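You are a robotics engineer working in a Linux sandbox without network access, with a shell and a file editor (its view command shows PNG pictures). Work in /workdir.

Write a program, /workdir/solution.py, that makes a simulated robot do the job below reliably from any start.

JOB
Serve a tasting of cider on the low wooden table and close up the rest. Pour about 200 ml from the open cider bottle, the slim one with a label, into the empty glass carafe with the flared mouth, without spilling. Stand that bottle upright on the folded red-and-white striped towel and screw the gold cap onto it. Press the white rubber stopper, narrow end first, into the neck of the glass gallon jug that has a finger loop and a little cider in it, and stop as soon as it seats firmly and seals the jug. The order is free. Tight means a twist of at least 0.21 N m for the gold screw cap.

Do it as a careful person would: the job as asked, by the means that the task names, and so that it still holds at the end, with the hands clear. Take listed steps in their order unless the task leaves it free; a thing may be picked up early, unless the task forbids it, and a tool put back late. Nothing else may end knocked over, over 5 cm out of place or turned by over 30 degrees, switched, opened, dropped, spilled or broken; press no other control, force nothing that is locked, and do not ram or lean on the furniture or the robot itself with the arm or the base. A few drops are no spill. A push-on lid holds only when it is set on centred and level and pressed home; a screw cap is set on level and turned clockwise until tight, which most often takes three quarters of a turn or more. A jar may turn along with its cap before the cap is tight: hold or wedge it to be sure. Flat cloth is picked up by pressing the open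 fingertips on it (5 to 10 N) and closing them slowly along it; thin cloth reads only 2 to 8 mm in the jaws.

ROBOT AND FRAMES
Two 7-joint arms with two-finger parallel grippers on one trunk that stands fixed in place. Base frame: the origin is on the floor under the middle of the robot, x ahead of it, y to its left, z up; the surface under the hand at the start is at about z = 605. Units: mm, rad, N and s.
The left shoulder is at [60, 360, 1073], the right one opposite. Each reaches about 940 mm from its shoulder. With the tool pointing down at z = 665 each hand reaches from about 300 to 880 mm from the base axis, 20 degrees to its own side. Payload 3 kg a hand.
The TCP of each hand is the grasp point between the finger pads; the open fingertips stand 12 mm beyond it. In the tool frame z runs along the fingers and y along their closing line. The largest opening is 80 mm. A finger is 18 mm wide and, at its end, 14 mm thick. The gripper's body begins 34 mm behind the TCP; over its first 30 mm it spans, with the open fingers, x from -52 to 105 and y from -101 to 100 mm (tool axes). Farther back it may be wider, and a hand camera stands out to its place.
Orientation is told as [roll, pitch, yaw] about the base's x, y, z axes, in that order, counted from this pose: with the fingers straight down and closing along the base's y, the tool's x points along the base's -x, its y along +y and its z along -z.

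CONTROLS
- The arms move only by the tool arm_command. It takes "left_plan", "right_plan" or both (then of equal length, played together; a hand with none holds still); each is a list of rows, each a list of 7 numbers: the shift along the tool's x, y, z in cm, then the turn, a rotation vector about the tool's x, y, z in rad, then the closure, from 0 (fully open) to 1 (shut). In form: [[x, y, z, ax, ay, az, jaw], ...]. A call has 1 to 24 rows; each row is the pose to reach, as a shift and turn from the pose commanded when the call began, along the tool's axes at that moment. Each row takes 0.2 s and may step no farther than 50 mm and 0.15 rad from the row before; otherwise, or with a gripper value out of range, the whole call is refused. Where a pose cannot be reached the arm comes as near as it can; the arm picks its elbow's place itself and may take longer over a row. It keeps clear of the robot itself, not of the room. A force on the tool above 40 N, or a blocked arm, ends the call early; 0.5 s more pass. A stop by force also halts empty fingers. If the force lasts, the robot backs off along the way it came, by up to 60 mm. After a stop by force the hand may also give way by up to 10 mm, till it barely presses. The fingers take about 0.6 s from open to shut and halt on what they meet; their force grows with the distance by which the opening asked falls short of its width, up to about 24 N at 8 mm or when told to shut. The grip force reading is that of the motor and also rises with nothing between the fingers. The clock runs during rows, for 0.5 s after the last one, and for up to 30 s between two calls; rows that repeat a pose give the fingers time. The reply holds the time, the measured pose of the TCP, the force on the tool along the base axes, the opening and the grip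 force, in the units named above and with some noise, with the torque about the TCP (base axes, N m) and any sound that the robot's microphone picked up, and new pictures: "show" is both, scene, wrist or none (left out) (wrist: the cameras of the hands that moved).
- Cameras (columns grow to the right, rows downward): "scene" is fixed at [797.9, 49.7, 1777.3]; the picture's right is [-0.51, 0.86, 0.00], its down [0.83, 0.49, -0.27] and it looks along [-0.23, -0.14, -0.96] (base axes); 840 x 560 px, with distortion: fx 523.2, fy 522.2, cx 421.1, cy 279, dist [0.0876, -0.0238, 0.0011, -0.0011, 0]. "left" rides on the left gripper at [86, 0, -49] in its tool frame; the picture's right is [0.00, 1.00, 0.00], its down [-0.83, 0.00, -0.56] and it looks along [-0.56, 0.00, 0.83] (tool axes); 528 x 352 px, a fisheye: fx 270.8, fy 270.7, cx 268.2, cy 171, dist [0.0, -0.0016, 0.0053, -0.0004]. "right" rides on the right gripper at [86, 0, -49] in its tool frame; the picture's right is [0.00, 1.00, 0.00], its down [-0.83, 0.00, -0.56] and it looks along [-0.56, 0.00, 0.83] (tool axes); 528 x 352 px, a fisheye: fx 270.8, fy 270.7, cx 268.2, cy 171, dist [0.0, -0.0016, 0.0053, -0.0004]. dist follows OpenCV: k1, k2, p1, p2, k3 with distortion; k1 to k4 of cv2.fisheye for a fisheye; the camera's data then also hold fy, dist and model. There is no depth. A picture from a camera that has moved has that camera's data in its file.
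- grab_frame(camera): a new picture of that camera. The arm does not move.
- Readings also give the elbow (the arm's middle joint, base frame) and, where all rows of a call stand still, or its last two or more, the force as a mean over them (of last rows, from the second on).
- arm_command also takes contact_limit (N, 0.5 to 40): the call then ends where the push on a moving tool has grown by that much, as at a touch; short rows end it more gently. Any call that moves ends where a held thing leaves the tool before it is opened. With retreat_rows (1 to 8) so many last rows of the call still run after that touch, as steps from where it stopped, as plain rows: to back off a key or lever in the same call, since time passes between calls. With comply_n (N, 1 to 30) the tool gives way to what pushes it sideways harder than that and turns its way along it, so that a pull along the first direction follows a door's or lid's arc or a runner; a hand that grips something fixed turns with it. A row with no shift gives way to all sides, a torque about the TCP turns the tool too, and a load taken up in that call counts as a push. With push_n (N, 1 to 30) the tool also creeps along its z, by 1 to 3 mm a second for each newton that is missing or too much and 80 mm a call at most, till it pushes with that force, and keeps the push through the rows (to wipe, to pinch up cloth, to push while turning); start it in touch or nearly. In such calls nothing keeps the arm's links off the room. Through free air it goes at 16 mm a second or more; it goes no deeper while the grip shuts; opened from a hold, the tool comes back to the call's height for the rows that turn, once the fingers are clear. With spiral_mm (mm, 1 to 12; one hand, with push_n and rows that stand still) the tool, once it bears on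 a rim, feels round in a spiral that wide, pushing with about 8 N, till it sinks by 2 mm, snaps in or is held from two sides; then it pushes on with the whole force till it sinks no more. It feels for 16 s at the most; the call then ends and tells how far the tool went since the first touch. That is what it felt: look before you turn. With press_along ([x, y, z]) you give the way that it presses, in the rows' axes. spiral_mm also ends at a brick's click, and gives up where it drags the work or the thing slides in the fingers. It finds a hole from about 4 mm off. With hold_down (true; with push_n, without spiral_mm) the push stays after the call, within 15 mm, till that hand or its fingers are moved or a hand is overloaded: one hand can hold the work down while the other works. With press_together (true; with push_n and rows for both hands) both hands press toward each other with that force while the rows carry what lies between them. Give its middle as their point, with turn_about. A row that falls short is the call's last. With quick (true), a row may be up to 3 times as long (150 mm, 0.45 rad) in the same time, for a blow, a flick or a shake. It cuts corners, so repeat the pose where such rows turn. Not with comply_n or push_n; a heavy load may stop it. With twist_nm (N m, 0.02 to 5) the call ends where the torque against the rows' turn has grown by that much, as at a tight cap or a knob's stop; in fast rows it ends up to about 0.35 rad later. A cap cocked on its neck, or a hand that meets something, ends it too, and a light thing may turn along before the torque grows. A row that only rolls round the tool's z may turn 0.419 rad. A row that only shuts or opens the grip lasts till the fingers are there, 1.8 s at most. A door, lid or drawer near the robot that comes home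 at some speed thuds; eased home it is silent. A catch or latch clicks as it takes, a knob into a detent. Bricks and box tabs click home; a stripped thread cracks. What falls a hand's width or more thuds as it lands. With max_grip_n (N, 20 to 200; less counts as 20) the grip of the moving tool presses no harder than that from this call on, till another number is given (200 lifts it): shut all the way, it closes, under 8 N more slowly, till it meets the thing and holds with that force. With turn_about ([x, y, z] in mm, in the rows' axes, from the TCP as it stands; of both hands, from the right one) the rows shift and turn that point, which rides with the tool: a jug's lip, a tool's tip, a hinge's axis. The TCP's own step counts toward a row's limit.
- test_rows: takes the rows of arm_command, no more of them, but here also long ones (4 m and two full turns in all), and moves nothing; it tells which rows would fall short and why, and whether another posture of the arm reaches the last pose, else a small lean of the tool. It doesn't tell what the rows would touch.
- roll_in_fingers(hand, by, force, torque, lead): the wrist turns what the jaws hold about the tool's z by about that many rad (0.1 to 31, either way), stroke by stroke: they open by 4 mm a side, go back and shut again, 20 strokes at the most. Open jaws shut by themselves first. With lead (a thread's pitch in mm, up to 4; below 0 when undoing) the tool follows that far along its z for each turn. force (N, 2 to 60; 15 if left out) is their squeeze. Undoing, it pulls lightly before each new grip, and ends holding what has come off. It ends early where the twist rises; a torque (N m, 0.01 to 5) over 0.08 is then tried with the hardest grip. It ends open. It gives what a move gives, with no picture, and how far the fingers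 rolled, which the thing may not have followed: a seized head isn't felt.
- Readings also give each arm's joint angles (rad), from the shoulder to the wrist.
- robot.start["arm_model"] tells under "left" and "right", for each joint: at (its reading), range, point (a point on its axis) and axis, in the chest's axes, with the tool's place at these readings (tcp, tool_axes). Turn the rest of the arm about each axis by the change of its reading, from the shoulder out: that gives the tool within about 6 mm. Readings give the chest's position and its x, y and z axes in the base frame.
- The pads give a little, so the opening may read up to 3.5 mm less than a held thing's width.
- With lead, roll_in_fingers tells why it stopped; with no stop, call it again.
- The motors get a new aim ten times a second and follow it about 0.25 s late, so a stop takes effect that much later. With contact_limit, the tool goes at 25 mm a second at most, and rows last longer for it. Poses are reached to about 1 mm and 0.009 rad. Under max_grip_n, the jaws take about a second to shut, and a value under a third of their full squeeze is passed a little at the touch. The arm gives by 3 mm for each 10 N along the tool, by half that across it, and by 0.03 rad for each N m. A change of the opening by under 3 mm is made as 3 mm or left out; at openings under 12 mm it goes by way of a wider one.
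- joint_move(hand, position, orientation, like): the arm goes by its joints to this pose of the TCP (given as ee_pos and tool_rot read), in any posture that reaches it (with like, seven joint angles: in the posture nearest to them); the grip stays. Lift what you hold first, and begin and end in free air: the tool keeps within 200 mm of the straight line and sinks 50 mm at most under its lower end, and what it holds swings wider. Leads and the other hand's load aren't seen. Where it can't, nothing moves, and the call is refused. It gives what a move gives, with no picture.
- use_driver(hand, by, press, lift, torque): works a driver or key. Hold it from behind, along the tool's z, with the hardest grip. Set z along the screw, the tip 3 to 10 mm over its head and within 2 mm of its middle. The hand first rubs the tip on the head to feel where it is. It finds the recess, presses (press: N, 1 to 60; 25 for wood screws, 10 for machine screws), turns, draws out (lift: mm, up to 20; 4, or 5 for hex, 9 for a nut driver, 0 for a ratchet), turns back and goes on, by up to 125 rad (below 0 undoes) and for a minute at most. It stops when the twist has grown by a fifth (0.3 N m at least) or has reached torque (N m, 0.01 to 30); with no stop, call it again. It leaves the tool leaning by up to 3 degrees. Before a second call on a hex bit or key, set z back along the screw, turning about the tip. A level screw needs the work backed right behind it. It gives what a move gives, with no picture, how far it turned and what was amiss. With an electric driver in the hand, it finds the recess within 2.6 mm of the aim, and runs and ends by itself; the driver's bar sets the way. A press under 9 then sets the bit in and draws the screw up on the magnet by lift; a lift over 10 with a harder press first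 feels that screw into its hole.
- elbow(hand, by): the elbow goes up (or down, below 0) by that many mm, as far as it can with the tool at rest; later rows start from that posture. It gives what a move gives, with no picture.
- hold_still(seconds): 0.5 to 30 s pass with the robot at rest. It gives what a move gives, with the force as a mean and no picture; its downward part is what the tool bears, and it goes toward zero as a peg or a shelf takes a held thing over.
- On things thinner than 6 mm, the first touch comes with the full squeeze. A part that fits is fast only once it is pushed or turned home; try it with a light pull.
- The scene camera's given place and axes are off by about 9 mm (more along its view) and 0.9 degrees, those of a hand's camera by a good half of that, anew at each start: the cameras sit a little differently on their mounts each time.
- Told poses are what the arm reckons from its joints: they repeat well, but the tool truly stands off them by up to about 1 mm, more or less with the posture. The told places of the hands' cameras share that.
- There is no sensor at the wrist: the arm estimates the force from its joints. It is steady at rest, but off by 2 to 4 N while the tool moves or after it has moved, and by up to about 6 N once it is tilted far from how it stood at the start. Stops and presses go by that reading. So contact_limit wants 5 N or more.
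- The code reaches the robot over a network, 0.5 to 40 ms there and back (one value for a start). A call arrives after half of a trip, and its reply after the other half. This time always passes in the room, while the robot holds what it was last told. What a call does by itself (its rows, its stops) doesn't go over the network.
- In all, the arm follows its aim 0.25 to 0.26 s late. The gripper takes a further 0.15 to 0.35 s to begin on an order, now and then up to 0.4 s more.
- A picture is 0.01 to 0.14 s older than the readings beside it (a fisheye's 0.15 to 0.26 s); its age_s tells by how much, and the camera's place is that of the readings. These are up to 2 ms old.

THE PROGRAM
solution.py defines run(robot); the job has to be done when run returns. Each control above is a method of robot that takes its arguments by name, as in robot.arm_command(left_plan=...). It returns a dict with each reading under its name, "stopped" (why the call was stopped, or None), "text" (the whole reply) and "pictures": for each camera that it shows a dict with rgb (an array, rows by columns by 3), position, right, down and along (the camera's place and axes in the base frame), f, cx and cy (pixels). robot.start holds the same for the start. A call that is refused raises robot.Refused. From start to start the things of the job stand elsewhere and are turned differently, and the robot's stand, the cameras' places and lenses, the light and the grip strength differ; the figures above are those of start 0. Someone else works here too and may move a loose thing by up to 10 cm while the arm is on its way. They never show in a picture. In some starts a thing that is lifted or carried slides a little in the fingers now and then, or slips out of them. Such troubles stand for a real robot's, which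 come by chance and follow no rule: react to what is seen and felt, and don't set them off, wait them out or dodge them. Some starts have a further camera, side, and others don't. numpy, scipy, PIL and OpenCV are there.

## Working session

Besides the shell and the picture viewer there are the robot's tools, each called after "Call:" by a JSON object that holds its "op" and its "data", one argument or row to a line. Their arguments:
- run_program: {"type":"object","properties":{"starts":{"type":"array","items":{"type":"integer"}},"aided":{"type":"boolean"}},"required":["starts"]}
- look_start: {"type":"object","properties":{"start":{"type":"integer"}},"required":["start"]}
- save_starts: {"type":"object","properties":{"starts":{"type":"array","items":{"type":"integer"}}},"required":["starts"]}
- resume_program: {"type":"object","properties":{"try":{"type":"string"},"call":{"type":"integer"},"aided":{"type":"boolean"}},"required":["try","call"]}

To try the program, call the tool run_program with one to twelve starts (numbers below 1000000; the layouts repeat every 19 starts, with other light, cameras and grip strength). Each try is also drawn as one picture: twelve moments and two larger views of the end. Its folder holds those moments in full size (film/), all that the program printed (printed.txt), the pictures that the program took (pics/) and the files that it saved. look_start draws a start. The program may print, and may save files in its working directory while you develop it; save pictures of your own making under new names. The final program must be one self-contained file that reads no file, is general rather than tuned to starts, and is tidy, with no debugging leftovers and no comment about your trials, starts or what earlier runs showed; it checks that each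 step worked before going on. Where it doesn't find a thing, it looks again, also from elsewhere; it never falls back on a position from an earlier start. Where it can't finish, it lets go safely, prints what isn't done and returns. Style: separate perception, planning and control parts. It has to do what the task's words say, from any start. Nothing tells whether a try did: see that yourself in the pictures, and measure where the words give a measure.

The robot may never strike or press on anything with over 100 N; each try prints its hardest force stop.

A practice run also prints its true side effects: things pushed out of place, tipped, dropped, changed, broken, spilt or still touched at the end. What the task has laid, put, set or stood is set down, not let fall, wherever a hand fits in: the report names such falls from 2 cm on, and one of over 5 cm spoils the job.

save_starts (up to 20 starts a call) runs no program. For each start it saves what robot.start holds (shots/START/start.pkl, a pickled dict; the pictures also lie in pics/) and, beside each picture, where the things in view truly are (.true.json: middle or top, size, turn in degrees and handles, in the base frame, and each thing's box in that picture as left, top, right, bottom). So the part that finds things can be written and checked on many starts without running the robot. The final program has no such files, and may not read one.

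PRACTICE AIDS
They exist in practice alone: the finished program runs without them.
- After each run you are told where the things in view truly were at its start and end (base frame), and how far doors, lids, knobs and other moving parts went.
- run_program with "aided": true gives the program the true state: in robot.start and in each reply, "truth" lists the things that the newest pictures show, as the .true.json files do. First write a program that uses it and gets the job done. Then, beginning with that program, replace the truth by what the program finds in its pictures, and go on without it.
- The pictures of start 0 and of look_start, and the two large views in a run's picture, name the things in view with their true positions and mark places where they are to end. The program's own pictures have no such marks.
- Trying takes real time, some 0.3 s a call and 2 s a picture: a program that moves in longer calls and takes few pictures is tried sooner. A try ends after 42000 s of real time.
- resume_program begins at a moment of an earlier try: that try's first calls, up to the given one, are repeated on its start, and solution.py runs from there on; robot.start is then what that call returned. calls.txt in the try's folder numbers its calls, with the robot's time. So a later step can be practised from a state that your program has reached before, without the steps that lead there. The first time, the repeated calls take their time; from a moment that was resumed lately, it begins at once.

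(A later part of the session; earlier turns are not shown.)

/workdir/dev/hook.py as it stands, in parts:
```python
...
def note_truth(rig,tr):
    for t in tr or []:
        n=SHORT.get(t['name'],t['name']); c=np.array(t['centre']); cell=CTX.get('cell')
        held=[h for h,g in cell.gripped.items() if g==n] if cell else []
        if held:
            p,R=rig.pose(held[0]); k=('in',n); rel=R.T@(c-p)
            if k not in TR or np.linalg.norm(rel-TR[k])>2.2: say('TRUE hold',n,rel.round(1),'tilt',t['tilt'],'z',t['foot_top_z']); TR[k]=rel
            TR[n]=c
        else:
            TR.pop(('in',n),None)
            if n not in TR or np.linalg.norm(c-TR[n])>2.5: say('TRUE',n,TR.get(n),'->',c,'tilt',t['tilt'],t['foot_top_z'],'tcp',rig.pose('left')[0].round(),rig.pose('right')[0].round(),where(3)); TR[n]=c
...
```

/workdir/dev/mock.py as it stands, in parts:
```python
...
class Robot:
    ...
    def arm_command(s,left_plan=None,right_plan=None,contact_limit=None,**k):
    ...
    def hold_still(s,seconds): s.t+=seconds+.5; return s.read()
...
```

View /workdir/pics/y2.png

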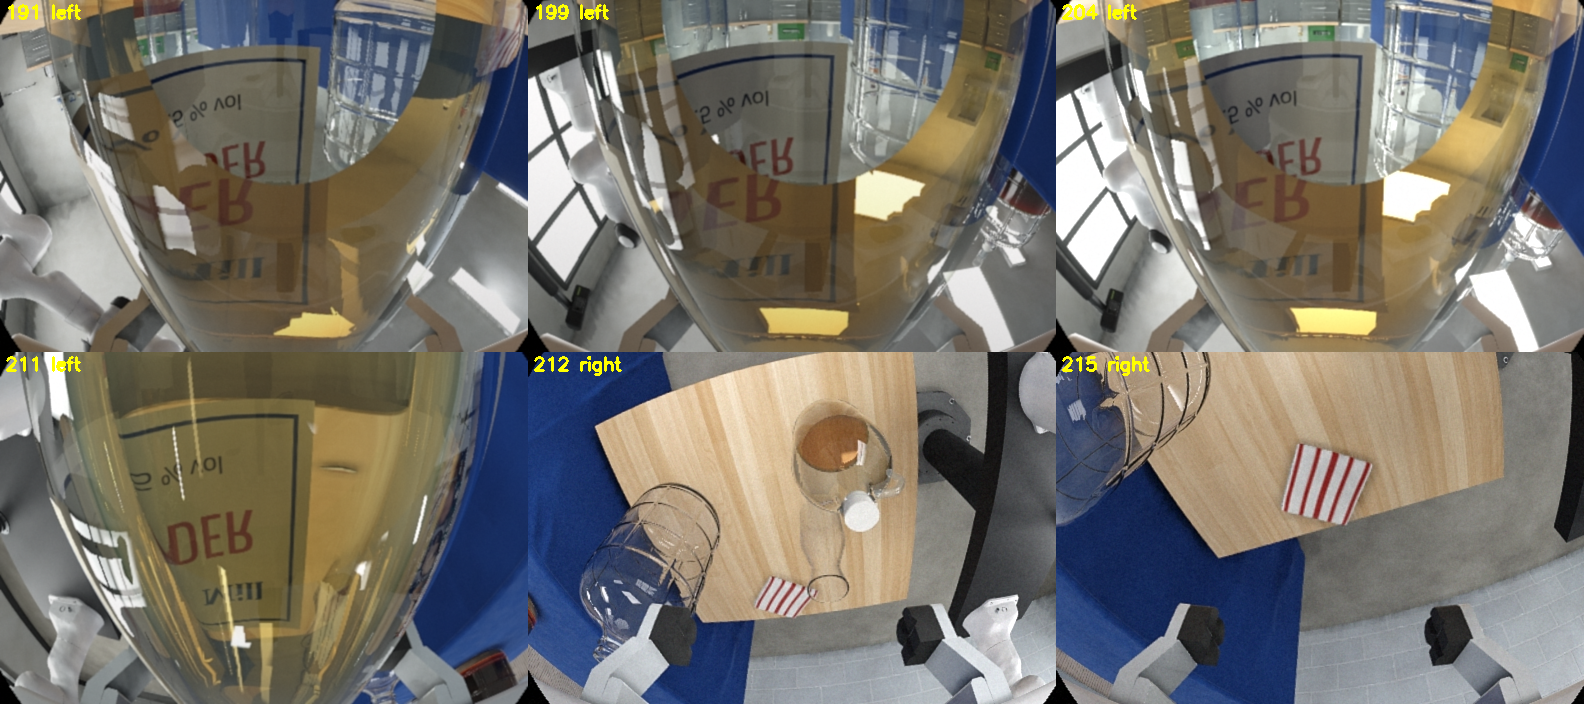

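```bash
cd /workdir && sed -n 25,72p runs/019_start106/printed.txt | cut -c1-220; grep -h "TRUE hold" runs/01[5-9]_*/printed.txt | wc -l; for f in runs/01[789]_*/printed.txt; do echo $f; grep "TRUE hold" $f | cut -c1-90 | head -14 | sed 's/TRUE hold//' | tr '\n' ';' | cut -c1-700; echo; done
```

```text
[ 146.8 #95] confirm ('bottle', array([435.25, 130.  ]), np.float64(0.73)) cpu 0.0
[ 150.9 #99] confirm ('bottle', array([435.5 , 131.75]), np.float64(0.94)) cpu 0.0
[ 154.1 #103] confirm ('bottle', array([435.  , 131.25]), np.float64(0.94)) cpu 0.0
[ 160.4 #106] take_hold ('bottle', True, 72.5, 30.0, array([437.3, 134.6, 734.7])) cpu 0.0
[ 160.4 #107] TRUE hold bottle [-10.3   0.2   2.9] tilt 0 z [605.0, 885.0]
[ 160.4 #107] take_bottle  cpu 2.2
[ 160.4 #107] plan_pour (6, array([12.65]), array([0.49])) cpu 0.2
[ 160.4 #107] plan_lookout (66, np.float64(0.0)) cpu 1.3
[ 160.4 #107] plan_lookout (66, np.float64(10.794227491713277)) cpu 0.8
[ 160.4 #107] plan_lookout (67, np.float64(8.0)) cpu 0.7
[ 160.4 #107] plan_lookout (67, np.float64(33.788332909731395)) cpu 0.9
[ 171.4 #112] confirm ('carafe', array([557. , -62.5]), np.float64(0.72)) cpu 0.0
[ 171.4 #113] bottle_slide 0.0 cpu 0.0
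[ 177.4 #118] confirm ('carafe', array([558.25, -64.5 ]), np.float64(0.76)) cpu 0.0
[ 177.4 #119] bottle_slide 0.0 cpu 0.0
[ 183.2 #122] confirm ('carafe', array([559.  , -66.75]), np.float64(0.72)) cpu 0.0
[ 183.2 #123] bottle_slide 0.0 cpu 0.0
[ 186.1 #126] confirm ('carafe', array([560.75, -68.5 ]), np.float64(0.67)) cpu 0.0
[ 186.1 #127] bottle_slide 0.0 cpu 0.0
[ 186.1 #127] cider_in_carafe (0.0, np.float64(63.8)) cpu 0.0
[ 203.5 #136] cider_in_carafe (0.0, np.float64(63.9)) cpu 0.0
The carafe holds about 200 ml.
[ 207.4 #138] serve  cpu 7.1
[ 207.4 #139] take_bottle  cpu 0.0
[ 213.5 #144] plan_standing (62, array([17.34]), array([0.46])) cpu 0.4
[ 223.7 #148] arm_command glide<lower_bottle<stand_for_capping<cap_bottle STOP stopped in row 7 (left hand): the force on the tool changed by as much as was asked; the c HEARD None [512.8 134.1 735.8] [ 557.5 -345.4 1124
[ 223.7 #149] lower_bottle  cpu 0.0
[ 226.8 #151] take_hold ('bottle', True, 72.1, 29.7, array([512.4, 135. , 736.1])) cpu 0.0
[ 226.8 #152] stand_for_capping  cpu 1.1
[ 235.2 #159] confirm ('cap', array([402.,  32.]), np.float32(1.0)) cpu 0.0
[ 238.3 #162] confirm ('cap', array([402.5 ,  32.25]), np.float32(1.02)) cpu 0.0
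[ 245.2 #167] take_hold ('cap', True, 31.3, 29.3, array([399.3,  30.1, 619.4])) cpu 0.0
[ 246.9 #168] take_closure  cpu 0.6
[ 246.9 #169] TRUE hold cap [-0.9 -0.2  6.6] tilt 0 z [655.0, 671.0]
[ 246.9 #169] closure_slide ('cap', array([-0.62,  1.13,  0.67])) cpu 0.1
[ 250.4 #171] closure_slide ('cap', array([-1.25,  2.62, -2.01])) cpu 0.1
[ 258.8 #178] crossed_bearings (array([516.06, 133.27]), np.float64(1.61)) cpu 0.0
[ 258.8 #179] closure_slide ('cap', array([-1.5 ,  3.63, -2.01])) cpu 0.1
[ 265.2 #184] arm_command glide<set_on_mouth<cap_bottle STOP stopped in row 12 (right hand): the force on the tool changed by as much as was asked; the HEARD None [512.4 135.  736.1] [515.6 133.1 901.2] {}
[ 270.7 #185] arm_command set_on_mouth<cap_bottle STOP stopped in row 5 (right hand): it sank and bears again, or is held from two sides; the com HEARD None [512.5 135.1 736.1] [514.6 132.2 891.6] {}
[ 270.7 #186] closure_slide ('cap', array([-1.75,  3.63, -2.67])) cpu 0.1
[ 270.7 #186] set_on_mouth  cpu 1.1
[ 272.9 #188] centre_on_cap  cpu 0.0
[ 302.1 #189] roll_in_fingers screw_tight<cap_bottle STOP the twist at the wrist rose to the torque asked for HEARD None [512.3 135.2 736.1] [514.2 131.6 886.6] {'fingers rolled': 4.904, 'strokes': 4}
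[ 303.6 #190] screw_tight  cpu 0.0
[ 303.6 #190] cap_bottle  cpu 2.9
[ 303.6 #191] TRUE cap [514. 132. 883.] -> [514. 132. 880.] tilt 0 [872.0, 888.0] tcp [512. 135. 736.] [514. 132. 887.] view<check_hold<regroup
[ 303.6 #191] take_bottle  cpu 0.0
77
runs/017_start16/printed.txt

runs/018_start100/printed.txt
[ 110.3 #68]  stopper [ 0.1 -0.  11.6] tilt 0 z [972.0, 1005.0];[ 172.9 #124]  bottle [-10.2   0.1   4.9] tilt 0 z [605.0, 885.0];[ 286.9 #201]  cap [-0.3 -0.5  5.9] tilt 0 z [986.0, 1002.0];

runs/018_start101/printed.txt
[  93.4 #51]  stopper [-0.   0.1 11.4] tilt 0 z [972.0, 1006.0];[ 160.1 #108]  bottle [-10.2   0.4   3.3] tilt 1 z [605.0, 886.0];[ 175.9 #118]  bottle [11.2  0.6  2.4] tilt 1 z [633.0, 914.0];[ 230.7 #153]  bottle [10.8 -0.3  4.5] tilt 1 z [605.0, 886.0];[ 259.9 #176]  cap [-0.1  0.5  6.5] tilt 0 z [986.0, 1002.0];

runs/018_start102/printed.txt
[  93.1 #54]  stopper [-1.2  0.3 10. ] tilt 1 z [973.0, 1007.0];[ 152.1 #106]  bottle [-9.8 -0.1  4.2] tilt 0 z [605.0, 885.0];[ 265.6 #187]  cap [-0.5  0.6  6.1] tilt 0 z [987.0, 1003.0];

runs/018_start103/printed.txt
[  90.4 #51]  stopper [-0.2 -0.3 12.3] tilt 0 z [972.0, 1005.0];[ 155.0 #109]  bottle [-10.6   0.6   2. ] tilt 0 z [605.0, 886.0];[ 216.0 #147]  bottle [-9.9  0.3  5.6] tilt 0 z [605.0, 885.0];[ 238.2 #164]  cap [-0.5  0.3  6.3] tilt 0 z [986.0, 1002.0];

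runs/019_start104/printed.txt
[  91.6 #51]  stopper [-1.2 -0.8 11.4] tilt 0 z [656.0, 689.0];[ 107.6 #63]  stopper [-0.3  0.8 10.1] tilt 0 z [956.0, 990.0];[ 158.3 #109]  bottle [-9.6  0.5  1.8] tilt 0 z [605.0, 885.0];[ 177.0 #120]  bottle [-2.   0.4  1.9] tilt 5 z [642.0, 929.0];[ 219.2 #151]  bottle [6.4 0.6 2.4] tilt 0 z [637.0, 918.0];[ 227.5 #157]  bottle [-9.8  0.6  2.4] tilt 0 z [605.0, 885.0];[ 247.7 #175]  cap [-1.1  1.   7.1] tilt 0 z [654.0, 670.0];[ 322.9 #212]  bottle [-5.7  0.1  2.9] tilt 1 z [641.0, 922.0];

runs/019_start105/printed.txt
[  95.5 #53]  stopper [-1.  -0.  12.1] tilt 0 z [655.0, 688.0];[ 166.0 #115]  bottle [-9.7 -0.4  2.4] tilt 0 z [605.0, 885.0];[ 252.9 #178]  cap [-0.2 -0.6  7.4] tilt 0 z [654.0, 670.0];

runs/019_start106/printed.txt
[  95.3 #52]  stopper [-0.4  0.5 10.7] tilt 0 z [655.0, 688.0];[ 160.4 #107]  bottle [-10.3   0.2   2.9] tilt 0 z [605.0, 885.0];[ 246.9 #169]  cap [-0.9 -0.2  6.6] tilt 0 z [655.0, 671.0];[ 315.4 #199]  bottle [-7.4  0.2  3.2] tilt 0 z [668.0, 949.0];

runs/019_start107/printed.txt
[  92.8 #53]  stopper [-0.6 -0.3 11. ] tilt 1 z [655.0, 689.0];[ 164.4 #116]  bottle [-10.7   0.2   1.7] tilt 0 z [605.0, 885.0];[ 251.9 #178]  cap [0.3 0.1 7. ] tilt 0 z [654.0, 670.0];

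runs/019_start108/printed.txt
[  93.2 #51]  stopper [-0.   0.2 10.9] tilt 1 z [655.0, 689.0];[ 162.1 #115]  bottle [-9.6  0.2  2.3] tilt 1 z [605.0, 886.0];[ 190.1 #136]  bottle [-5.  -0.2  2.4] tilt 64 z [728.0, 930.0];[ 211.2 #149]  bottle [-2.3  0.1  2.6] tilt 0 z [647.0, 927.0];[ 235.2 #165]  bottle [-10.1  -0.5   1.4] tilt 0 z [605.0, 885.0];[ 255.8 #182]  cap [ 1.3 -0.2  7.4] tilt 0 z [654.0, 670.0];

runs/019_start109/printed.txt
[  93.6 #51]  stopper [ 0.   0.4 11. ] tilt 0 z [655.0, 689.0];[ 156.2 #108]  bottle [-9.5  0.2  3.4] tilt 0 z [605.0, 885.0];[ 240.7 #171]  cap [-0.3  0.7  6.7] tilt 0 z [655.0, 671.0];[ 261.7 #188]  cap [ 1.4 -0.5  6. ] tilt 0 z [875.0, 891.0];

runs/019_start110/printed.txt
[  94.7 #52]  stopper [-1.5 -0.3 23.8] tilt 2 z [641.0, 677.0];[ 101.5 #58]  stopper [ 1.7 -0.2 22.1] tilt 0 z [959.0, 993.0];[ 193.7 #116]  stopper [ 0.3 -0.7 15.5] tilt 25 z [903.0, 956.0];[ 271.2 #182]  bottle [-10.   -0.1   3.7] tilt 0 z [605.0, 885.0];[ 289.1 #191]  bottle [-3.   0.3  3.6] tilt 0 z [647.0, 928.0];[ 338.5 #228]  bottle [-9.9  0.3  3.1] tilt 0 z [605.0, 885.0];[ 357.4 #243]  cap [-2.3 -0.   6. ] tilt 0 z [656.0, 672.0];

runs/019_start111/printed.txt
[  92.1 #50]  stopper [-0.4  0.5 11.5] tilt 0 z [654.0, 688.0];[ 187.2 #133]  bottle [-10.    0.    3.5] tilt 0 z [605.0, 885.0];[ 272.6 #196]  cap [-0.2 -0.7  6.6] tilt 0 z [655.0, 671.0];

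runs/019_start112/printed.txt
[  91.0 #50]  stopper [-0.7 -0.4 11.6] tilt 0 z [654.0, 688.0];[ 158.5 #108]  bottle [-10.   -0.1   2.9] tilt 0 z [605.0, 885.0];[ 250.3 #174]  cap [-0.3  0.7  6.6] tilt 0 z [655.0, 671.0];

runs/019_start113/printed.txt
[  90.3 #50]  stopper [-0.7 -0.3 11.5] tilt 0 z [654.0, 688.0];[ 159.6 #111]  bottle [-10.   -0.3   2.1] tilt 1 z [605.0, 886.0];[ 247.7 #174]  cap [-0.7 -0.1  6.2] tilt 0 z [655.0, 671.0];

runs/019_start114/printed.txt
[  92.0 #53]  stopper [-1.2 -0.2 11.4] tilt 0 z [655.0, 689.0];[ 162.0 #115]  bottle [-9.7 -0.2  2.2] tilt 0 z [605.0, 885.0];[ 245.8 #175]  cap [0.2 0.1 6.8] tilt 0 z [655.0, 671.0];

runs/019_start115/printed.txt
[ 120.0 #75]  stopper [4.8 1.9 9.4] tilt 81 z [643.0, 702.0];[ 129.3 #82]  stopper [ 1.3  0.1 10.4] tilt 61 z [936.0, 1000.0];[ 171.4 #107]  stopper [-2.6 -0.2 11. ] tilt 58 z [942.0, 1005.0];[ 175.8 #110]  stopper [-6.6  0.2 11.1] tilt 60 z [943.0, 1005.0];[ 206.5 #134]  stopper [-12.4   0.1  13.4] tilt 85 z [1093.0, 1147.0];[ 221.1 #147]  stopper [-14.9   0.1  14.1] tilt 128 z [942.0, 1004.0];[ 228.8 #152]  stopper [-16.1   0.1  10.2] tilt 99 z [897.0, 953.0];[ 277.4 #181]  stopper [-19.8   0.3   9.2] tilt 49 z [961.0, 1020.0];[ 280.5 #183]  stopper [-17.4  -1.7  10.8] tilt 28 z [695.0, 748.0];[ 348.5 #235]  bottle [-10.8   0.1   3.4] tilt 0 z [605.0, 885.0];[ 391.7 #264]  bottle [-5.7  0.
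```

```bash
cd /workdir && cat src/d_plan.py src/e_moves.py
```

```text
# ----------------------------------------------------------------------------------------------
# Planning
# ----------------------------------------------------------------------------------------------

# Balls (x, y, z, radius) in the left tool's frame; the right hand is their mirror image.
FINGER_BALLS = [(0, y, z, 11) for y in (-46, 46) for z in (2, -14)]
PALM_BALLS = ([(0, y, z, 31) for y in (-72, -36, 0, 36, 72) for z in (-65, -75)]
              + [(0, y, -48, 14) for y in (-86, -56, 56, 86)]
              + [(0, -58, -28, 11), (0, 58, -28, 11), (86, 0, -54, 24), (55, 0, -80, 14), (-38, 0, -55, 20)])
WRIST_BALLS = [(0, 0, -125, 46), (0, 0, -165, 46), (0, 0, -207, 50), (0, 0, -240, 48),
               (-42, 42, -130, 36), (0, -80, -105, 20)]
TOOL_BALLS = np.array(FINGER_BALLS + PALM_BALLS + WRIST_BALLS, float)
HAND_BALLS = len(FINGER_BALLS) + len(PALM_BALLS)

BEAM_FRONT, BEAM_TOP = 190.0, 745.0
POLE = (-60.0, 0.0, 45.0, 1800.0)
EASY_POSTURE = np.array([0.0, 0.3, 0.0, 1.8, 0.0, 1.3, -0.8])
POSTURE_SPREAD = np.array([0.6, 0.5, 0.6, 0.4, 1.2, 0.6, 1.5])
STRETCHED_ELBOW = 0.5
LEAST_ROOM, AMPLE_ROOM = 5.0, 45.0
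LEAST_PLAY, AMPLE_PLAY = 0.1, 0.45
# Ways to carry the bottle, as (swerve, rise, price): straight, around either side, over everything.
DETOURS = [(0, 0, 0), (110, 0, 10), (-110, 0, 10), (220, 0, 20), (-220, 0, 20), (0, 290, 45)]


class Arm:
    """Kinematics of one arm; every method takes a batch of postures."""

    def __init__(self, start, hand):
        model, chest = start["arm_model"][hand], np.array(start["chest position"])
        self.side = SIDE[hand]
        self.rest = np.array(model["at"])
        self.low, self.high = np.array(model["range"]).T
        self.low[3] = max(self.low[3], STRETCHED_ELBOW)
        self.points = np.vstack([model["point"], model["tcp"]]) + chest
        self.axes = unit(model["axis"])
        self.tool_axes = squared_up(np.array(model["tool_axes"]).T)
        self.cross = np.cross(np.eye(3), self.axes[:, None])

    def forward(self, q):
        """TCP, tool axes, joint points and joint axes."""
        angle = (np.atleast_2d(q) - self.rest)[..., None, None]
        turns = np.eye(3) + np.sin(angle) * self.cross + (1 - np.cos(angle)) * (self.cross @ self.cross)
        frame = np.broadcast_to(np.eye(3), turns[:, 0].shape)
        place = np.broadcast_to(self.points[0], (len(turns), 3))
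        points, axes = [], []
        for joint, link in enumerate(np.diff(self.points, axis=0)):
            points.append(place)
            axes.append(frame @ self.axes[joint])
            frame = frame @ turns[:, joint]
            place = place + frame @ link
        return place, frame @ self.tool_axes, np.stack(points, 1), np.stack(axes, 1)

    def step_toward(self, q, place, axes, damping=1e-4):
        """The smallest joint change toward a pose, which is how the robot follows rows."""
        tcp, tool, points, joint_axes = self.forward(q)
        columns = np.concatenate([np.cross(joint_axes, tcp[:, None] - points) / 1000, joint_axes], 2)
        miss = np.c_[(place - tcp) / 1000, turn_vector(axes @ tool.transpose(0, 2, 1))]
        gram = columns.transpose(0, 2, 1) @ columns + damping * np.eye(6)
        return (columns @ np.linalg.solve(gram, miss[..., None]))[..., 0], np.abs(miss).max(1)

    def solve(self, q, place, axes):
        """Postures that reach the poses from the guesses q, and which of them succeeded."""
        for damping in [1e-2] * 22 + [1e-4] * 14:
            change, miss = self.step_toward(q, place, axes, damping)
            change *= np.minimum(1, 0.5 / (np.abs(change).max(1, keepdims=True) + 1e-9))
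            q = np.clip(q + change, self.low + 1.5 * LEAST_PLAY, self.high - 1.5 * LEAST_PLAY)
        return q, miss < 1e-3

    def play(self, q):
        """How far the nearest joint is from its limit."""
        return np.minimum(q - self.low, self.high - q).min(-1)

    def balls(self, q, load=NO_BALLS):
        """Centres and radii of balls that enclose the load, hand, wrist and links, in that order."""
        tcp, tool, points, axes = self.forward(q)
        shoulder, elbow, wrist = points[:, 1], points[:, 3], points[:, 5]
        upper, fore, inward = -self.side * axes[:, 2], self.side * axes[:, 4], -self.side * axes[:, 5]
        links = [(wrist + inward * 10, 56), (wrist + inward * 72, 54), (wrist + fore * 50 + inward * 80, 40),
                 (wrist + fore * 100 + inward * 75, 38), (wrist + fore * 150 + inward * 55, 42)]
        links += [(wrist + fore * d, 60) for d in (210, 260, 320)]
        links += [(elbow + axes[:, 3] * d, 60) for d in (-50, 0, 50)]
        links += [(shoulder + upper * d, 62) for d in (240, 160, 80, 0)]
        carried = np.vstack([load, TOOL_BALLS * [1, self.side, 1, 1]])
        centres = np.concatenate([tcp[:, None] + carried[:, :3] @ tool.transpose(0, 2, 1),
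                                  np.stack([centre for centre, _ in links], 1)], 1)
        return centres, np.r_[carried[:, 3], [radius for _, radius in links]]

    def body(self, q, load=NO_BALLS):
        """The balls of all the postures in one list."""
        centres, radii = self.balls(q, load)
        return np.c_[centres.reshape(-1, 3), np.tile(radii, len(centres))]


def gap_to_cylinder(centres, x, y, radius, top):
    out, over = np.hypot(centres[..., 0] - x, centres[..., 1] - y) - radius, centres[..., 2] - top
    return np.hypot(np.maximum(out, 0), np.maximum(over, 0)) + np.minimum(np.maximum(out, over), 0)


def detour(start, goal, aside, rise):
    """Three poses that lead from each start pose to its goal pose."""
    way, swing = goal[0] - start[0], turn_vector(start[1].transpose(0, 2, 1) @ goal[1])
    offset = aside * unit(np.cross(UP, way + 1e-6)) + rise * UP
    shares = (0.0, 1.0) if rise else (0.25, 0.75)
    return [(start[0] + way * share + offset, start[1] @ turn(swing * share)) for share in shares] + [goal]


@dataclass
class Choices:
    """Candidate motions: for each its option's number, first and last posture, and worst margins."""
    option: np.ndarray
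    first: np.ndarray
    last: np.ndarray
    room: np.ndarray
    play: np.ndarray

    def __len__(self):
        return len(self.option)

    def take(self, index):
        return Choices(*(column[index] for column in vars(self).values()))

    def fork(self, count):
        """Each choice repeated count times, numbered anew."""
        forked = self.take(np.repeat(np.arange(len(self)), count))
        forked.option = np.arange(len(forked))
        return forked

    def merit(self):
        return np.minimum(self.room, AMPLE_ROOM) + 80 * np.minimum(self.play, AMPLE_PLAY)


class Planner:
    """Finds motions of one arm among the things on the table and the other arm."""

    def __init__(self, arm, posture, places, other_balls, load=NO_BALLS):
        self.arm, self.posture, self.places, self.load = arm, posture, places, load
        self.other_centres, self.other_radii = other_balls[:, :3], other_balls[:, 3]
        self.random = np.random.default_rng(0)

    def room(self, q, touching=()):
        """Least gap to anything. The hand and its load may come up to the things named in touching."""
        centres, radii = self.arm.balls(q, self.load)
        tips, hand = len(self.load) + len(FINGER_BALLS), len(self.load) + HAND_BALLS
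        gap = centres[..., 2] - TABLE_Z + 15
        gap[:, :tips] += 35
        gap[:, :hand] += 15
        gap = np.minimum(gap, np.hypot(np.maximum(centres[..., 0] - BEAM_FRONT, 0),
                                       np.maximum(centres[..., 2] - BEAM_TOP, 0)))
        gap = np.minimum(gap, gap_to_cylinder(centres, *POLE))
        for name, xy in self.places:
            first = hand if name in touching else 0
            for radius, height in ENVELOPES[name]:
                near = gap_to_cylinder(centres[:, first:], xy[0], xy[1], radius, TABLE_Z + height)
                gap[:, first:] = np.minimum(gap[:, first:], near)
        apart = (centres ** 2).sum(-1)[..., None] - 2 * centres @ self.other_centres.T + (self.other_centres ** 2).sum(1)
        gap = np.minimum(gap, (np.sqrt(np.maximum(apart, 0)) - self.other_radii).min(-1) - 20)
        return (gap - radii).min(1)

    def staying(self):
        """The one choice of going on from the present posture."""
        q = self.posture[None]
        return Choices(np.arange(1), q, q, np.full(1, np.inf), np.full(1, np.inf))

    def entering(self, place, axes, guesses=14, touching=()):
        """Choices of posture for each of the poses."""
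        count = len(axes)
        option = np.repeat(np.arange(count), guesses)
        q = EASY_POSTURE + self.random.normal(size=(len(option), 7)) * POSTURE_SPREAD
        q[::guesses] = self.posture
        q, solved = self.arm.solve(np.clip(q, self.arm.low, self.arm.high),
                                   np.broadcast_to(place, (count, 3))[option], axes[option])
        room = self.room(q, touching)
        return Choices(option, q, q, room, self.arm.play(q)).take(solved & (room > LEAST_ROOM))

    def following(self, choices, route, touching=()):
        """The choices that can go on along the route: straight moves to one pose per option."""
        for place, axes in route:
            if not len(choices):
                break
            place = place[choices.option] if np.ndim(place) == 2 else place
            axes = axes[choices.option] if np.ndim(axes) == 3 else axes
            q, room, play = choices.last, choices.room, choices.play
            tcp, tool = self.arm.forward(q)[:2]
            swing = turn_vector(tool.transpose(0, 2, 1) @ axes)
            steps = 1 + int(max(np.linalg.norm(place - tcp, axis=1).max() / 25, np.linalg.norm(swing, axis=1).max() / 0.13))
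            for share in np.arange(1, steps + 1) / steps:
                before, aim = q, (tcp + (place - tcp) * share, tool @ turn(swing * share))
                for _ in range(2):
                    change, miss = self.arm.step_toward(q, *aim)
                    q = q + change
                smooth = (miss < 0.01) & (np.abs(q - before).max(1) < 0.4)
                room = np.minimum(room, self.room(q, touching))
                play = np.where(smooth, np.minimum(play, self.arm.play(q)), -1)
            choices = Choices(choices.option, choices.first, q, room, play)
            choices = choices.take((room > LEAST_ROOM) & (play > LEAST_PLAY))
        return choices

    def trace(self, choice, route):
        """The postures that one choice passes along the route."""
        q = [choice.last]
        for place, axes in route:
            tcp, tool = (part[0] for part in self.arm.forward(q[-1])[:2])
            swing = turn_vector(tool.T @ axes)
            steps = 1 + int(max(np.linalg.norm(place - tcp) / 70, np.linalg.norm(swing) / 0.3))
            for share in np.arange(1, steps + 1) / steps:
                q.append(q[-1])
                for _ in range(3):
                    q[-1] = q[-1] + self.arm.step_toward(q[-1], tcp + (place - tcp) * share, tool @ turn(swing * share))[0]
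        return np.vstack(q)

    def carrying(self, choices, goal, onward=(), touching=()):
        """The best choices for taking the upright bottle to goal and onward, and their route to goal."""
        start, best = self.arm.forward(choices.last)[:2], (-np.inf, choices.take([]), None)
        for aside, rise, price in DETOURS:
            if best[0] > AMPLE_ROOM + 80 * AMPLE_PLAY - 15 - price:
                break
            route = detour(start, goal, aside, rise)
            found = self.ranked(self.following(self.following(choices, route), onward, touching))
            if len(found) and found.merit()[0] - price > best[0]:
                best = found.merit()[0] - price, found, route
        return best[1:]

    def joint_path(self, goal):
        """Postures to pass on the way to goal with room to spare, or None."""
        here = self.posture
        need = min(30.0, self.room(here)[0] - 3, self.room(goal)[0] - 3)
        shares = np.linspace(0, 1, 25)[:, None]
        if self.room(here + (goal - here) * shares).min() > need:
            return [goal]
        spread = self.random.uniform(0.15, 0.7, (150, 1))
        vias = here + (goal - here) * self.random.uniform(0.2, 0.8, (150, 1)) + spread * self.random.normal(size=(150, 7))
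        vias = vias[self.arm.play(vias) > 2 * LEAST_PLAY]
        for via in sorted(vias, key=lambda v: np.linalg.norm(v - here) + np.linalg.norm(v - goal)):
            if self.room(np.vstack([here + (via - here) * shares, via + (goal - via) * shares])).min() > need:
                return [via, goal]
        return None

    def ranked(self, choices, cost=None):
        """The choices from best to worst; cost is a price for each option."""
        worth = choices.merit() - 3 * np.linalg.norm(choices.first - self.posture, axis=1)
        if cost is not None:
            worth = worth - cost[choices.option]
        return choices.take(np.argsort(-worth))


YAWS = np.radians(np.arange(-180, 180, 10.0))
APPROACH = 60.0           # straight way of the open hand onto the bottle
HOVER = 200.0             # of the open hand over the start of that way
LIFT = 50.0
CLEAR_Z = 1000.0          # a hand that points down passes over the glassware from this height on
LIP_RADIUS = 12.0
TILT_OVER_MOUTH = np.radians(55)
LAST_TILT = np.radians(96)
OVER_MOUTH = 45.0         # of a held closure while the hand looks at the mouth
STROKE = 2.4              # rad that the wrist turns the cap by in one go


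def pick(route, option):
    """One option's poses out of a route that has a pose for each option."""
    return [(place[option] if np.ndim(place) == 2 else place, axes[option] if np.ndim(axes) == 3 else axes)
            for place, axes in route]


def raised(pose, height):
    return pose[0] + height * UP, pose[1]


def holding_pose(name, foot, yaw, hold=None):
    """Tool pose that has the held thing upright with its foot at a point."""
    usual = GRIPS[name].stance()
    hold = hold or usual
    lean = np.arctan2(np.cross(hold.axis, usual.axis)[1], hold.axis @ usual.axis)
    axes = (from_the_side if name == "bottle" else from_above)(yaw) @ turn([0.0, lean, 0.0])
    return foot - axes @ hold.foot, axes


def backed_off(pose):
    return pose[0] - APPROACH * pose[1][..., 2] + 20 * UP, pose[1]


def pouring_pose(carafe, yaw, way, tilt, hold):
    """Tool pose for the bottle rolled by tilt to one side (way), its lip over or on its way to the carafe."""
    yaw, way = np.broadcast_arrays(yaw, way)
    forward = -way[..., None] * from_the_side(yaw)[..., 1]
    axes = from_the_side(yaw) @ about_z(way * tilt)
    lip = hold.point(SHAPES["bottle"].height) - way[..., None] * [0.0, LIP_RADIUS, 0.0]
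    share = min(tilt / TILT_OVER_MOUTH, 1.0)
    ahead = np.interp(share, [0, 0.5, 1], [-115, -56, -7])
    over_rim = SHAPES["carafe"].height + 12 + 30 / np.tan(np.clip(tilt, TILT_OVER_MOUTH, np.pi / 2))
    height = np.interp(share, [0.3, 1], [SHAPES["bottle"].height + LIFT, over_rim])
    return at_height(carafe, TABLE_Z + height) + forward * ahead - (axes @ lip[..., None])[..., 0], axes


def tilting_route(carafe, yaw, way, first, last, hold, step=0.24):
    tilts = np.linspace(first, last, 2 + int(abs(last - first) / step))[1:]
    return [pouring_pose(carafe, yaw, way, tilt, hold) for tilt in tilts]


def rolling_route(pose, angle):
    return [(pose[0], pose[1] @ about_z(part)) for part in np.linspace(0, angle, 2 + int(abs(angle)))[1:]]


def plan_descent(planner, name, foot):
    """Ways to come down on the cap or stopper from above, one option for each of YAWS."""
    grasp = holding_pose(name, foot, YAWS)
    choices = planner.entering(at_height(foot, CLEAR_Z), grasp[1], 6)
    return planner.following(planner.following(choices, [raised(grasp, 60)]), [grasp], (name,))


def plan_closing(planner, name, vessel, foot, hold, looks):
    """Ways to look at a mouth from sides a quarter turn apart, then to set the closure on it."""
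    rim = foot + SHAPES[vessel].height * UP
    above = [holding_pose(name, rim + OVER_MOUTH * UP, YAWS - back * np.pi / 2, hold) for back in range(looks)[::-1]]
    seat = holding_pose(name, rim - 15 * UP, YAWS, hold)
    route = above + [seat] + (rolling_route(seat, STROKE) if name == "cap" else [])
    return planner.following(planner.entering(*raised(above[0], 25), 8), route, (vessel,)), above


def plan_pour(planner, choices, carafe, hold):
    """Ways to carry the lifted bottle beside the carafe and tilt it, with their route, yaw and way."""
    _, yaw, way = combinations(choices.option, YAWS[::2], [1.0, -1.0])
    found, route = planner.carrying(choices.fork(len(YAWS)), pouring_pose(carafe, yaw, way, 0.0, hold),
                                    tilting_route(carafe, yaw, way, 0.0, LAST_TILT, hold), ("carafe",))
    return found, route, yaw, way


def plan_standing(planner, choices, spots, hold, touching=(), leaving=False):
    """Ways to carry the lifted bottle over one of the spots and lower it, with their route, foot and yaw."""
    _, spot, yaw = combinations(choices.option, np.arange(len(spots)), YAWS[::2] if len(spots) > 1 else YAWS)
    feet = np.array(spots)[spot]
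    down = holding_pose("bottle", feet, yaw, hold)
    onward = [down] + ([backed_off(down), raised(backed_off(down), HOVER)] if leaving else [])
    found, route = planner.carrying(choices.fork(len(yaw) // len(choices)), raised(down, LIFT), onward, touching)
    return found, route, feet, yaw


def plan_bottle_grasp(planner, foot):
    """Ways to take the bottle from the side and lift it, one option for each of YAWS."""
    grasp = holding_pose("bottle", foot, YAWS)
    choices = planner.following(planner.entering(*raised(backed_off(grasp), HOVER)), [backed_off(grasp)])
    return planner.ranked(planner.following(choices, [grasp, raised(grasp, LIFT)], ("bottle",)))


def plan_lookout(planner, target, points, blockers, elevations, distances, earlier=(), descent=0.0):
    """Ways to camera poses around the target, priced for what hides the points and for eyes used earlier."""
    bearing, elevation, distance = combinations(YAWS, elevations, distances)
    toward_eye = heading(bearing) * np.cos(elevation)[:, None] + np.outer(np.sin(elevation), UP)
    eyes = target + distance[:, None] * toward_eye
    lines = points - eyes[:, None]
    offsets = blockers[:, :3] - eyes[:, None]
    along = lines @ offsets.transpose(0, 2, 1)
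    lengths = (lines ** 2).sum(-1, keepdims=True)
    share = np.clip(along / lengths, 0, (TABLE_Z - eyes[:, None, 2:]) / np.minimum(lines[..., 2:], -1))
    gaps = np.sqrt(np.abs((offsets ** 2).sum(-1)[:, None] - 2 * share * along + share ** 2 * lengths)) - blockers[:, 3]
    cost = 150 * ramp(gaps.min(-1, initial=np.inf), 15, 0).mean(1)
    cost += (distance - distances[0]) / 15 + 80 * np.abs(elevation - elevations[0])
    for eye in earlier:
        cost += 80 * ramp(toward_eye @ unit(eye - target), 0.45, 1.0)
    pose = looking(eyes, target, UP)
    return planner.following(planner.entering(*raised(pose, descent), 5), [pose]), cost, pose


def plan_watch(planner, carafe, yaw, pouring_arm):
    """Ways to a low camera pose that shows the foot of the carafe and the side of the bottle tilted with that yaw."""
    target = at_height(carafe, TABLE_Z + 125)
    points = np.vstack([at_height(grid_around(carafe, 35, 35), TABLE_Z + z) for z in (10, 45)])
    others = [standing(xy).balls(SHAPES[name]) for name, xy in planner.places if name in ("jug", "carboy", "cap", "stopper")]
    return plan_lookout(planner, target, points, np.vstack([pouring_arm, *others]), (0.12, 0.22), (330, 390, 280),
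                        target + heading(yaw + np.array([0.5, 1.0, 1.5]) * np.pi), descent=200)
```

```bash
cd /workdir && cp solution.py dev/solution_019.py && cat > solution.py <<'E'
import numpy as np
def run(robot):
    def show(tag, r):
        g = robot.grab_frame(camera="left")
        b = [(t['centre'], t['tilt'], t['foot_top_z']) for t in g.get('truth') or [] if 'bottle' in t['name']]
        print(tag, r['clock'], r['left_ee_pos'], r['left_grip_width'], r['left_grip_force'], r['left_wrist_force'], r['left_ft_torque'], r['stopped'], r.get('heard'), b, flush=True)
    show('start', robot.hold_still(seconds=0.5))
    r = robot.arm_command(left_plan=[[0,0,0,0,0,0,0]]*3); print(r['text']); show('open', r)
    show('rest', robot.hold_still(seconds=1.0))
    r = robot.arm_command(left_plan=[[0,0,-0.3*i,0,0,0,0] for i in range(1,6)]); print(r['text']); show('back15', r)
    show('rest', robot.hold_still(seconds=1.0))
    r = robot.arm_command(left_plan=[[0,0,-0.3*i,0,0,0,0] for i in range(1,6)]); show('back30', r)
    show('rest', robot.hold_still(seconds=1.0))
E
```

```text
(no output)
```

Call:
{"op": "resume_program", "data": {
  "try": "019_start106",
  "call": 204,
  "aided": true
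}}

```text
start 106: the program ran to its end; ended at 333 s after 14 calls; force stops 0; side effects: cider is still touched; picture: runs/020_start106/film.png
truly, at the start (base frame, mm): dry cider bottle middle [436.0, 132.0, 745.0], turned -92.0 degrees; carafe middle [557.0, -63.0, 730.0], turned 8.0 degrees; folded tea towel middle [715.0, 235.0, 613.0], turned 143.0 degrees; gallon jug with bung middle [503.0, -257.0, 757.0], turned -177.0 degrees
truly, at the end (base frame, mm): dry cider bottle middle [709.0, 248.0, 761.0], turned -71.0 degrees; carafe middle [557.0, -63.0, 730.0], turned 8.0 degrees; folded tea towel middle [715.0, 235.0, 613.0], turned 143.0 degrees; gallon jug with bung middle [503.0, -257.0, 757.0], turned -177.0 degrees; gold screw cap middle [709.0, 248.0, 896.0], turned 70.0 degrees; rubber bung middle [503.0, -257.0, 914.0], turned 80.0 degrees; receiving carboy middle [917.0, -119.0, 819.0], turned -63.0 degrees
 233.0, 762.0], 0, [621.0, 902.0])]
clock: 325.1
left_ee_pos: [714.8, 236.3, 753.8]
left_tool_rot: [-1.274, -1.571, -0.297]
left_wrist_force: [0.5, 2.9, -2.6]
left_mean force: [-1.02, 2.8, -3.7]
left_ft_torque: [-0.24, -0.59, 0.29]
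left_grip_width: 79.6
left_grip_force: 0.1
left_joint angles: [-0.033, 1.251, -0.148, 1.295, 1.583, 1.731, -2.546]
left_elbow: [385.1, 383.1, 1095.2]
right_ee_pos: [557.3, -344.2, 1123.9]
right_tool_rot: [-0.005, -0.014, 1.376]
right_wrist_force: [1.3, 1.6, 0.7]
right_mean force: [1.34, 1.66, 0.64]
right_ft_torque: [-0.08, 0.18, 0.02]
right_grip_width: 79.4
right_grip_force: 0.0
right_joint angles: [0.255, -0.195, -0.211, 2.149, -0.031, 1.175, -1.318]
right_elbow: [81.9, -372.0, 1399.1]
left joints allow a turn about the tool's z of: [1.047, -4.538]
chest position: [-0.0, -0.1, 1073.1]
chest axes: [[1.0, 0.0, -0.0001], [0.0, 1.0, 0.0], [0.0001, 0.0, 1.0]]
open 325.1 [714.8, 236.3, 753.8] 79.6 0.1 [0.5, 2.9, -2.6] [-0.24, -0.59, 0.29] None None [([711.0, 233.0, 762.0], 0, [622.0, 902.0])]
rest 326.7 [714.7, 236.3, 753.8] 79.6 0.2 [0.6, 3.1, -1.9] [-0.21, -0.6, 0.28] None None [([711.0, 233.0, 762.0], 0, [622.0, 902.0])]
clock: 328.3
left_ee_pos: [713.3, 248.5, 753.8]
left_tool_rot: [-2.557, -1.564, 0.983]
left_wrist_force: [-1.7, -1.2, -1.7]
left_ft_torque: [-0.43, -0.63, 0.08]
left_grip_width: 80.0
left_grip_force: 0.1
left_joint angles: [-0.052, 1.258, -0.15, 1.285, 1.569, 1.752, -2.543]
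left_elbow: [385.2, 389.1, 1092.0]
right_ee_pos: [557.2, -344.3, 1123.9]
right_tool_rot: [-0.005, -0.014, 1.376]
right_wrist_force: [1.3, 1.6, 0.6]
right_ft_torque: [-0.08, 0.19, 0.0]
right_grip_width: 79.4
right_grip_force: 0.0
right_joint angles: [0.255, -0.195, -0.211, 2.149, -0.031, 1.175, -1.316]
right_elbow: [81.9, -372.0, 1399.1]
left joints allow a turn about the tool's z of: [1.047, -4.538]
chest position: [-0.1, -0.2, 1073.1]
chest axes: [[1.0, 0.0, 0.0], [0.0, 1.0, 0.0001], [0.0, -0.0001, 1.0]]
back15 328.3 [713.3, 248.5, 753.8] 80.0 0.1 [-1.7, -1.2, -1.7] [-0.43, -0.63, 0.08] None None [([710.0, 245.0, 762.0], 0, [621.0, 902.0])]
rest 329.9 [713.1, 250.0, 753.6] 80.0 0.1 [-3.7, 1.0, -1.8] [-0.37, -0.63, 0.14] None None [([710.0, 245.0, 761.0], 0, [621.0, 902.0])]
back30 331.4 [713.5, 266.2, 754.3] 80.0 0.0 [-4.3, 1.4, -0.4] [-0.24, -0.57, 0.23] None None [([709.0, 249.0, 761.0], 0, [621.0, 901.0])]
rest 333.0 [713.5, 266.2, 754.2] 80.0 0.1 [-4.1, 2.3, -0.3] [-0.24, -0.59, 0.19] None None [([709.0, 248.0, 761.0], 0, [621.0, 901.0])]
```

```bash
cd /workdir && cat > dev/stick.py <<'E'
import numpy as np
def run(robot):
    def show(tag, r):
        g = robot.grab_frame(camera="left")
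        b = [(t['centre'], t['tilt']) for t in g.get('truth') or [] if 'bottle' in t['name']]
        print(tag, r['clock'], r['left_ee_pos'], r['left_grip_width'], r['left_grip_force'], r['left_wrist_force'], r['left_ft_torque'], r['stopped'], r.get('heard'), b, flush=True)
    def mv(tag, d, jaw=0, n=5, **k):
        show(tag, robot.arm_command(left_plan=[[*(np.array(d)*i/n).tolist(), jaw] for i in range(1,n+1)], **k))
    def rest(t): show('rest', robot.hold_still(seconds=t))
    Z=[0,0,0,0,0,0]
    rest(0.5)
    exec(MODE)
E
cat > dev/st.sh <<'E'
#!/bin/bash
cd /workdir; cp dev/stick.py solution.py; echo "MODE='''$1'''" >> solution.py
E
chmod +x dev/st.sh; dev/st.sh "mv('open',Z,n=3); rest(6); mv('down',[0.6,0,0,0,0,0]); mv('up',[-0.6,0,0,0,0,0]); mv('back',[0,0,-1,0,0,0]); mv('back',[0,0,-1,0,0,0])"; grep -h "take_hold ('bottle" runs/01[89]*/printed.txt | cut -c1-70
```

```text
[ 172.9 #124] take_hold ('bottle', 73.7, array([373.1, 185.7, 734.8]))
[ 263.8 #184] take_hold ('bottle', 73.7, array([558.8, 135.3, 735. ]))
[ 160.1 #108] take_hold ('bottle', 73.6, array([522.5, -31. , 735.8]))
[ 225.3 #149] take_hold ('bottle', 73.7, array([739. , -44.9, 755.8]))
[ 152.1 #106] take_hold ('bottle', 73.2, array([529.5, 146.9, 735.2]))
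[ 232.5 #158] take_hold ('bottle', 72.8, array([606.4, 136.1, 734.9]))
[ 155.0 #109] take_hold ('bottle', 73.5, array([526.1, 180.1, 734.4]))
[ 216.0 #147] take_hold ('bottle', 73.5, array([560.6, 135.2, 734.9]))
[ 158.3 #108] take_hold ('bottle', True, 73.4, 44.4, array([406.7,  63
[ 227.5 #156] take_hold ('bottle', True, 73.4, 44.0, array([557.3,  87
[ 166.0 #114] take_hold ('bottle', True, 73.5, 35.2, array([469.5, 200
[ 233.7 #161] take_hold ('bottle', True, 73.5, 34.3, array([557.2, 224
[ 160.4 #106] take_hold ('bottle', True, 72.5, 30.0, array([437.3, 134
[ 226.8 #151] take_hold ('bottle', True, 72.1, 29.7, array([512.4, 135
[ 164.4 #115] take_hold ('bottle', True, 72.8, 29.9, array([600.1,  54
[ 233.4 #162] take_hold ('bottle', True, 72.8, 29.9, array([558.3,  89
[ 162.1 #114] take_hold ('bottle', True, 74.0, 23.1, array([421. , 206
[ 235.2 #164] take_hold ('bottle', True, 73.8, 23.5, array([469.2, 179
[ 156.2 #107] take_hold ('bottle', True, 73.5, 24.2, array([431. , 116
[ 220.0 #152] take_hold ('bottle', True, 73.5, 23.4, array([514.8,  89
[ 271.2 #181] take_hold ('bottle', True, 73.8, 25.3, array([583.7, 286
[ 338.5 #227] take_hold ('bottle', True, 73.8, 25.1, array([514.2, 134
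[ 187.2 #132] take_hold ('bottle', True, 73.8, 35.1, array([573.6, 243
[ 252.5 #177] take_hold ('bottle', True, 73.8, 35.0, array([560.2, 133
[ 158.5 #107] take_hold ('bottle', True, 72.2, 43.4, array([354.3, 159
[ 229.3 #156] take_hold ('bottle', True, 72.2, 43.5, array([514.3, 180
[ 159.6 #110] take_hold ('bottle', True, 73.4, 43.2, array([561.7, 209
[ 228.2 #157] take_hold ('bottle', True, 73.4, 42.7, array([556.5, 134
[ 162.0 #114] take_hold ('bottle', True, 73.7, 21.2, array([742.8,  29
[ 227.4 #158] take_hold ('bottle', True, 73.7, 20.8, array([557.4, 133
[ 348.5 #234] take_hold ('bottle', True, 72.4, 34.7, array([568.9, -45
[ 434.7 #294] take_hold ('bottle', True, 72.0, 33.2, array([558.2, 133
[ 584.9 #398] take_hold ('bottle', True, 72.4, 34.0, array([730.9, 262
```

Call:
{"op": "resume_program", "data": {
  "try": "019_start106",
  "call": 204,
  "aided": true
}}

```text
start 106: the program ran to its end; ended at 338 s after 14 calls; force stops 0; side effects: none; picture: runs/021_start106/film.png
truly, at the start (base frame, mm): dry cider bottle middle [436.0, 132.0, 745.0], turned -92.0 degrees; carafe middle [557.0, -63.0, 730.0], turned 8.0 degrees; folded tea towel middle [715.0, 235.0, 613.0], turned 143.0 degrees; gallon jug with bung middle [503.0, -257.0, 757.0], turned -177.0 degrees
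truly, at the end (base frame, mm): dry cider bottle middle [711.0, 234.0, 758.0], turned -64.0 degrees; carafe middle [557.0, -63.0, 730.0], turned 8.0 degrees; folded tea towel middle [715.0, 235.0, 612.0], turned 143.0 degrees; gallon jug with bung middle [503.0, -257.0, 757.0], turned -177.0 degrees; gold screw cap middle [711.0, 234.0, 893.0], turned 77.0 degrees; rubber bung middle [503.0, -257.0, 914.0], turned 80.0 degrees; receiving carboy middle [917.0, -119.0, 819.0], turned -63.0 degrees
rest 323.6 [714.2, 236.2, 754.1] 72.1 30.1 [-2.3, 2.5, -6.2] [-0.21, -0.53, 0.25] None None [([714.0, 233.0, 762.0], 0)]
open 325.1 [714.8, 236.3, 753.9] 79.6 0.2 [0.5, 2.9, -2.6] [-0.24, -0.59, 0.29] None None [([711.0, 233.0, 762.0], 0)]
rest 331.7 [714.5, 236.3, 753.9] 79.6 0.0 [-0.7, 2.8, -1.7] [-0.23, -0.62, 0.31] None None [([711.0, 233.0, 762.0], 0)]
down 333.3 [713.3, 236.8, 747.6] 80.0 0.0 [-1.5, 5.9, 0.8] [-0.27, -0.54, 0.15] None None [([711.0, 234.0, 760.0], 0)]
up 334.9 [714.5, 236.7, 754.3] 80.0 0.0 [-0.4, 4.4, -3.0] [-0.51, -0.59, 0.1] None None [([711.0, 234.0, 761.0], 0)]
back 336.4 [714.1, 245.9, 754.3] 80.0 0.2 [-1.4, 1.6, -1.4] [-0.29, -0.61, 0.17] None None [([711.0, 234.0, 758.0], 0)]
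back 338.1 [714.1, 256.4, 753.9] 80.0 0.0 [-1.1, 2.0, -1.1] [-0.28, -0.58, 0.08] None None [([711.0, 234.0, 758.0], 0)]
```

```bash
cd /workdir && dev/st.sh "mv('open',Z,n=3); rest(.5); mv('up',[-0.4,0,0,0,0,0]); mv('down',[0.4,0,0,0,0,0]); mv('shut',Z,1,n=3); mv('open',Z,n=3); mv('up',[-0.4,0,0,0,0,0]); mv('down',[0.4,0,0,0,0,0]); mv('shut',Z,1,n=3); mv('lift',[-3,0,0,0,0,0],1); rest(3); mv('lower',[3,0,0,0,0,0],1,n=15); mv('open',Z,n=3); mv('back',[0,0,-1,0,0,0])"
```

```text
(no output)
```

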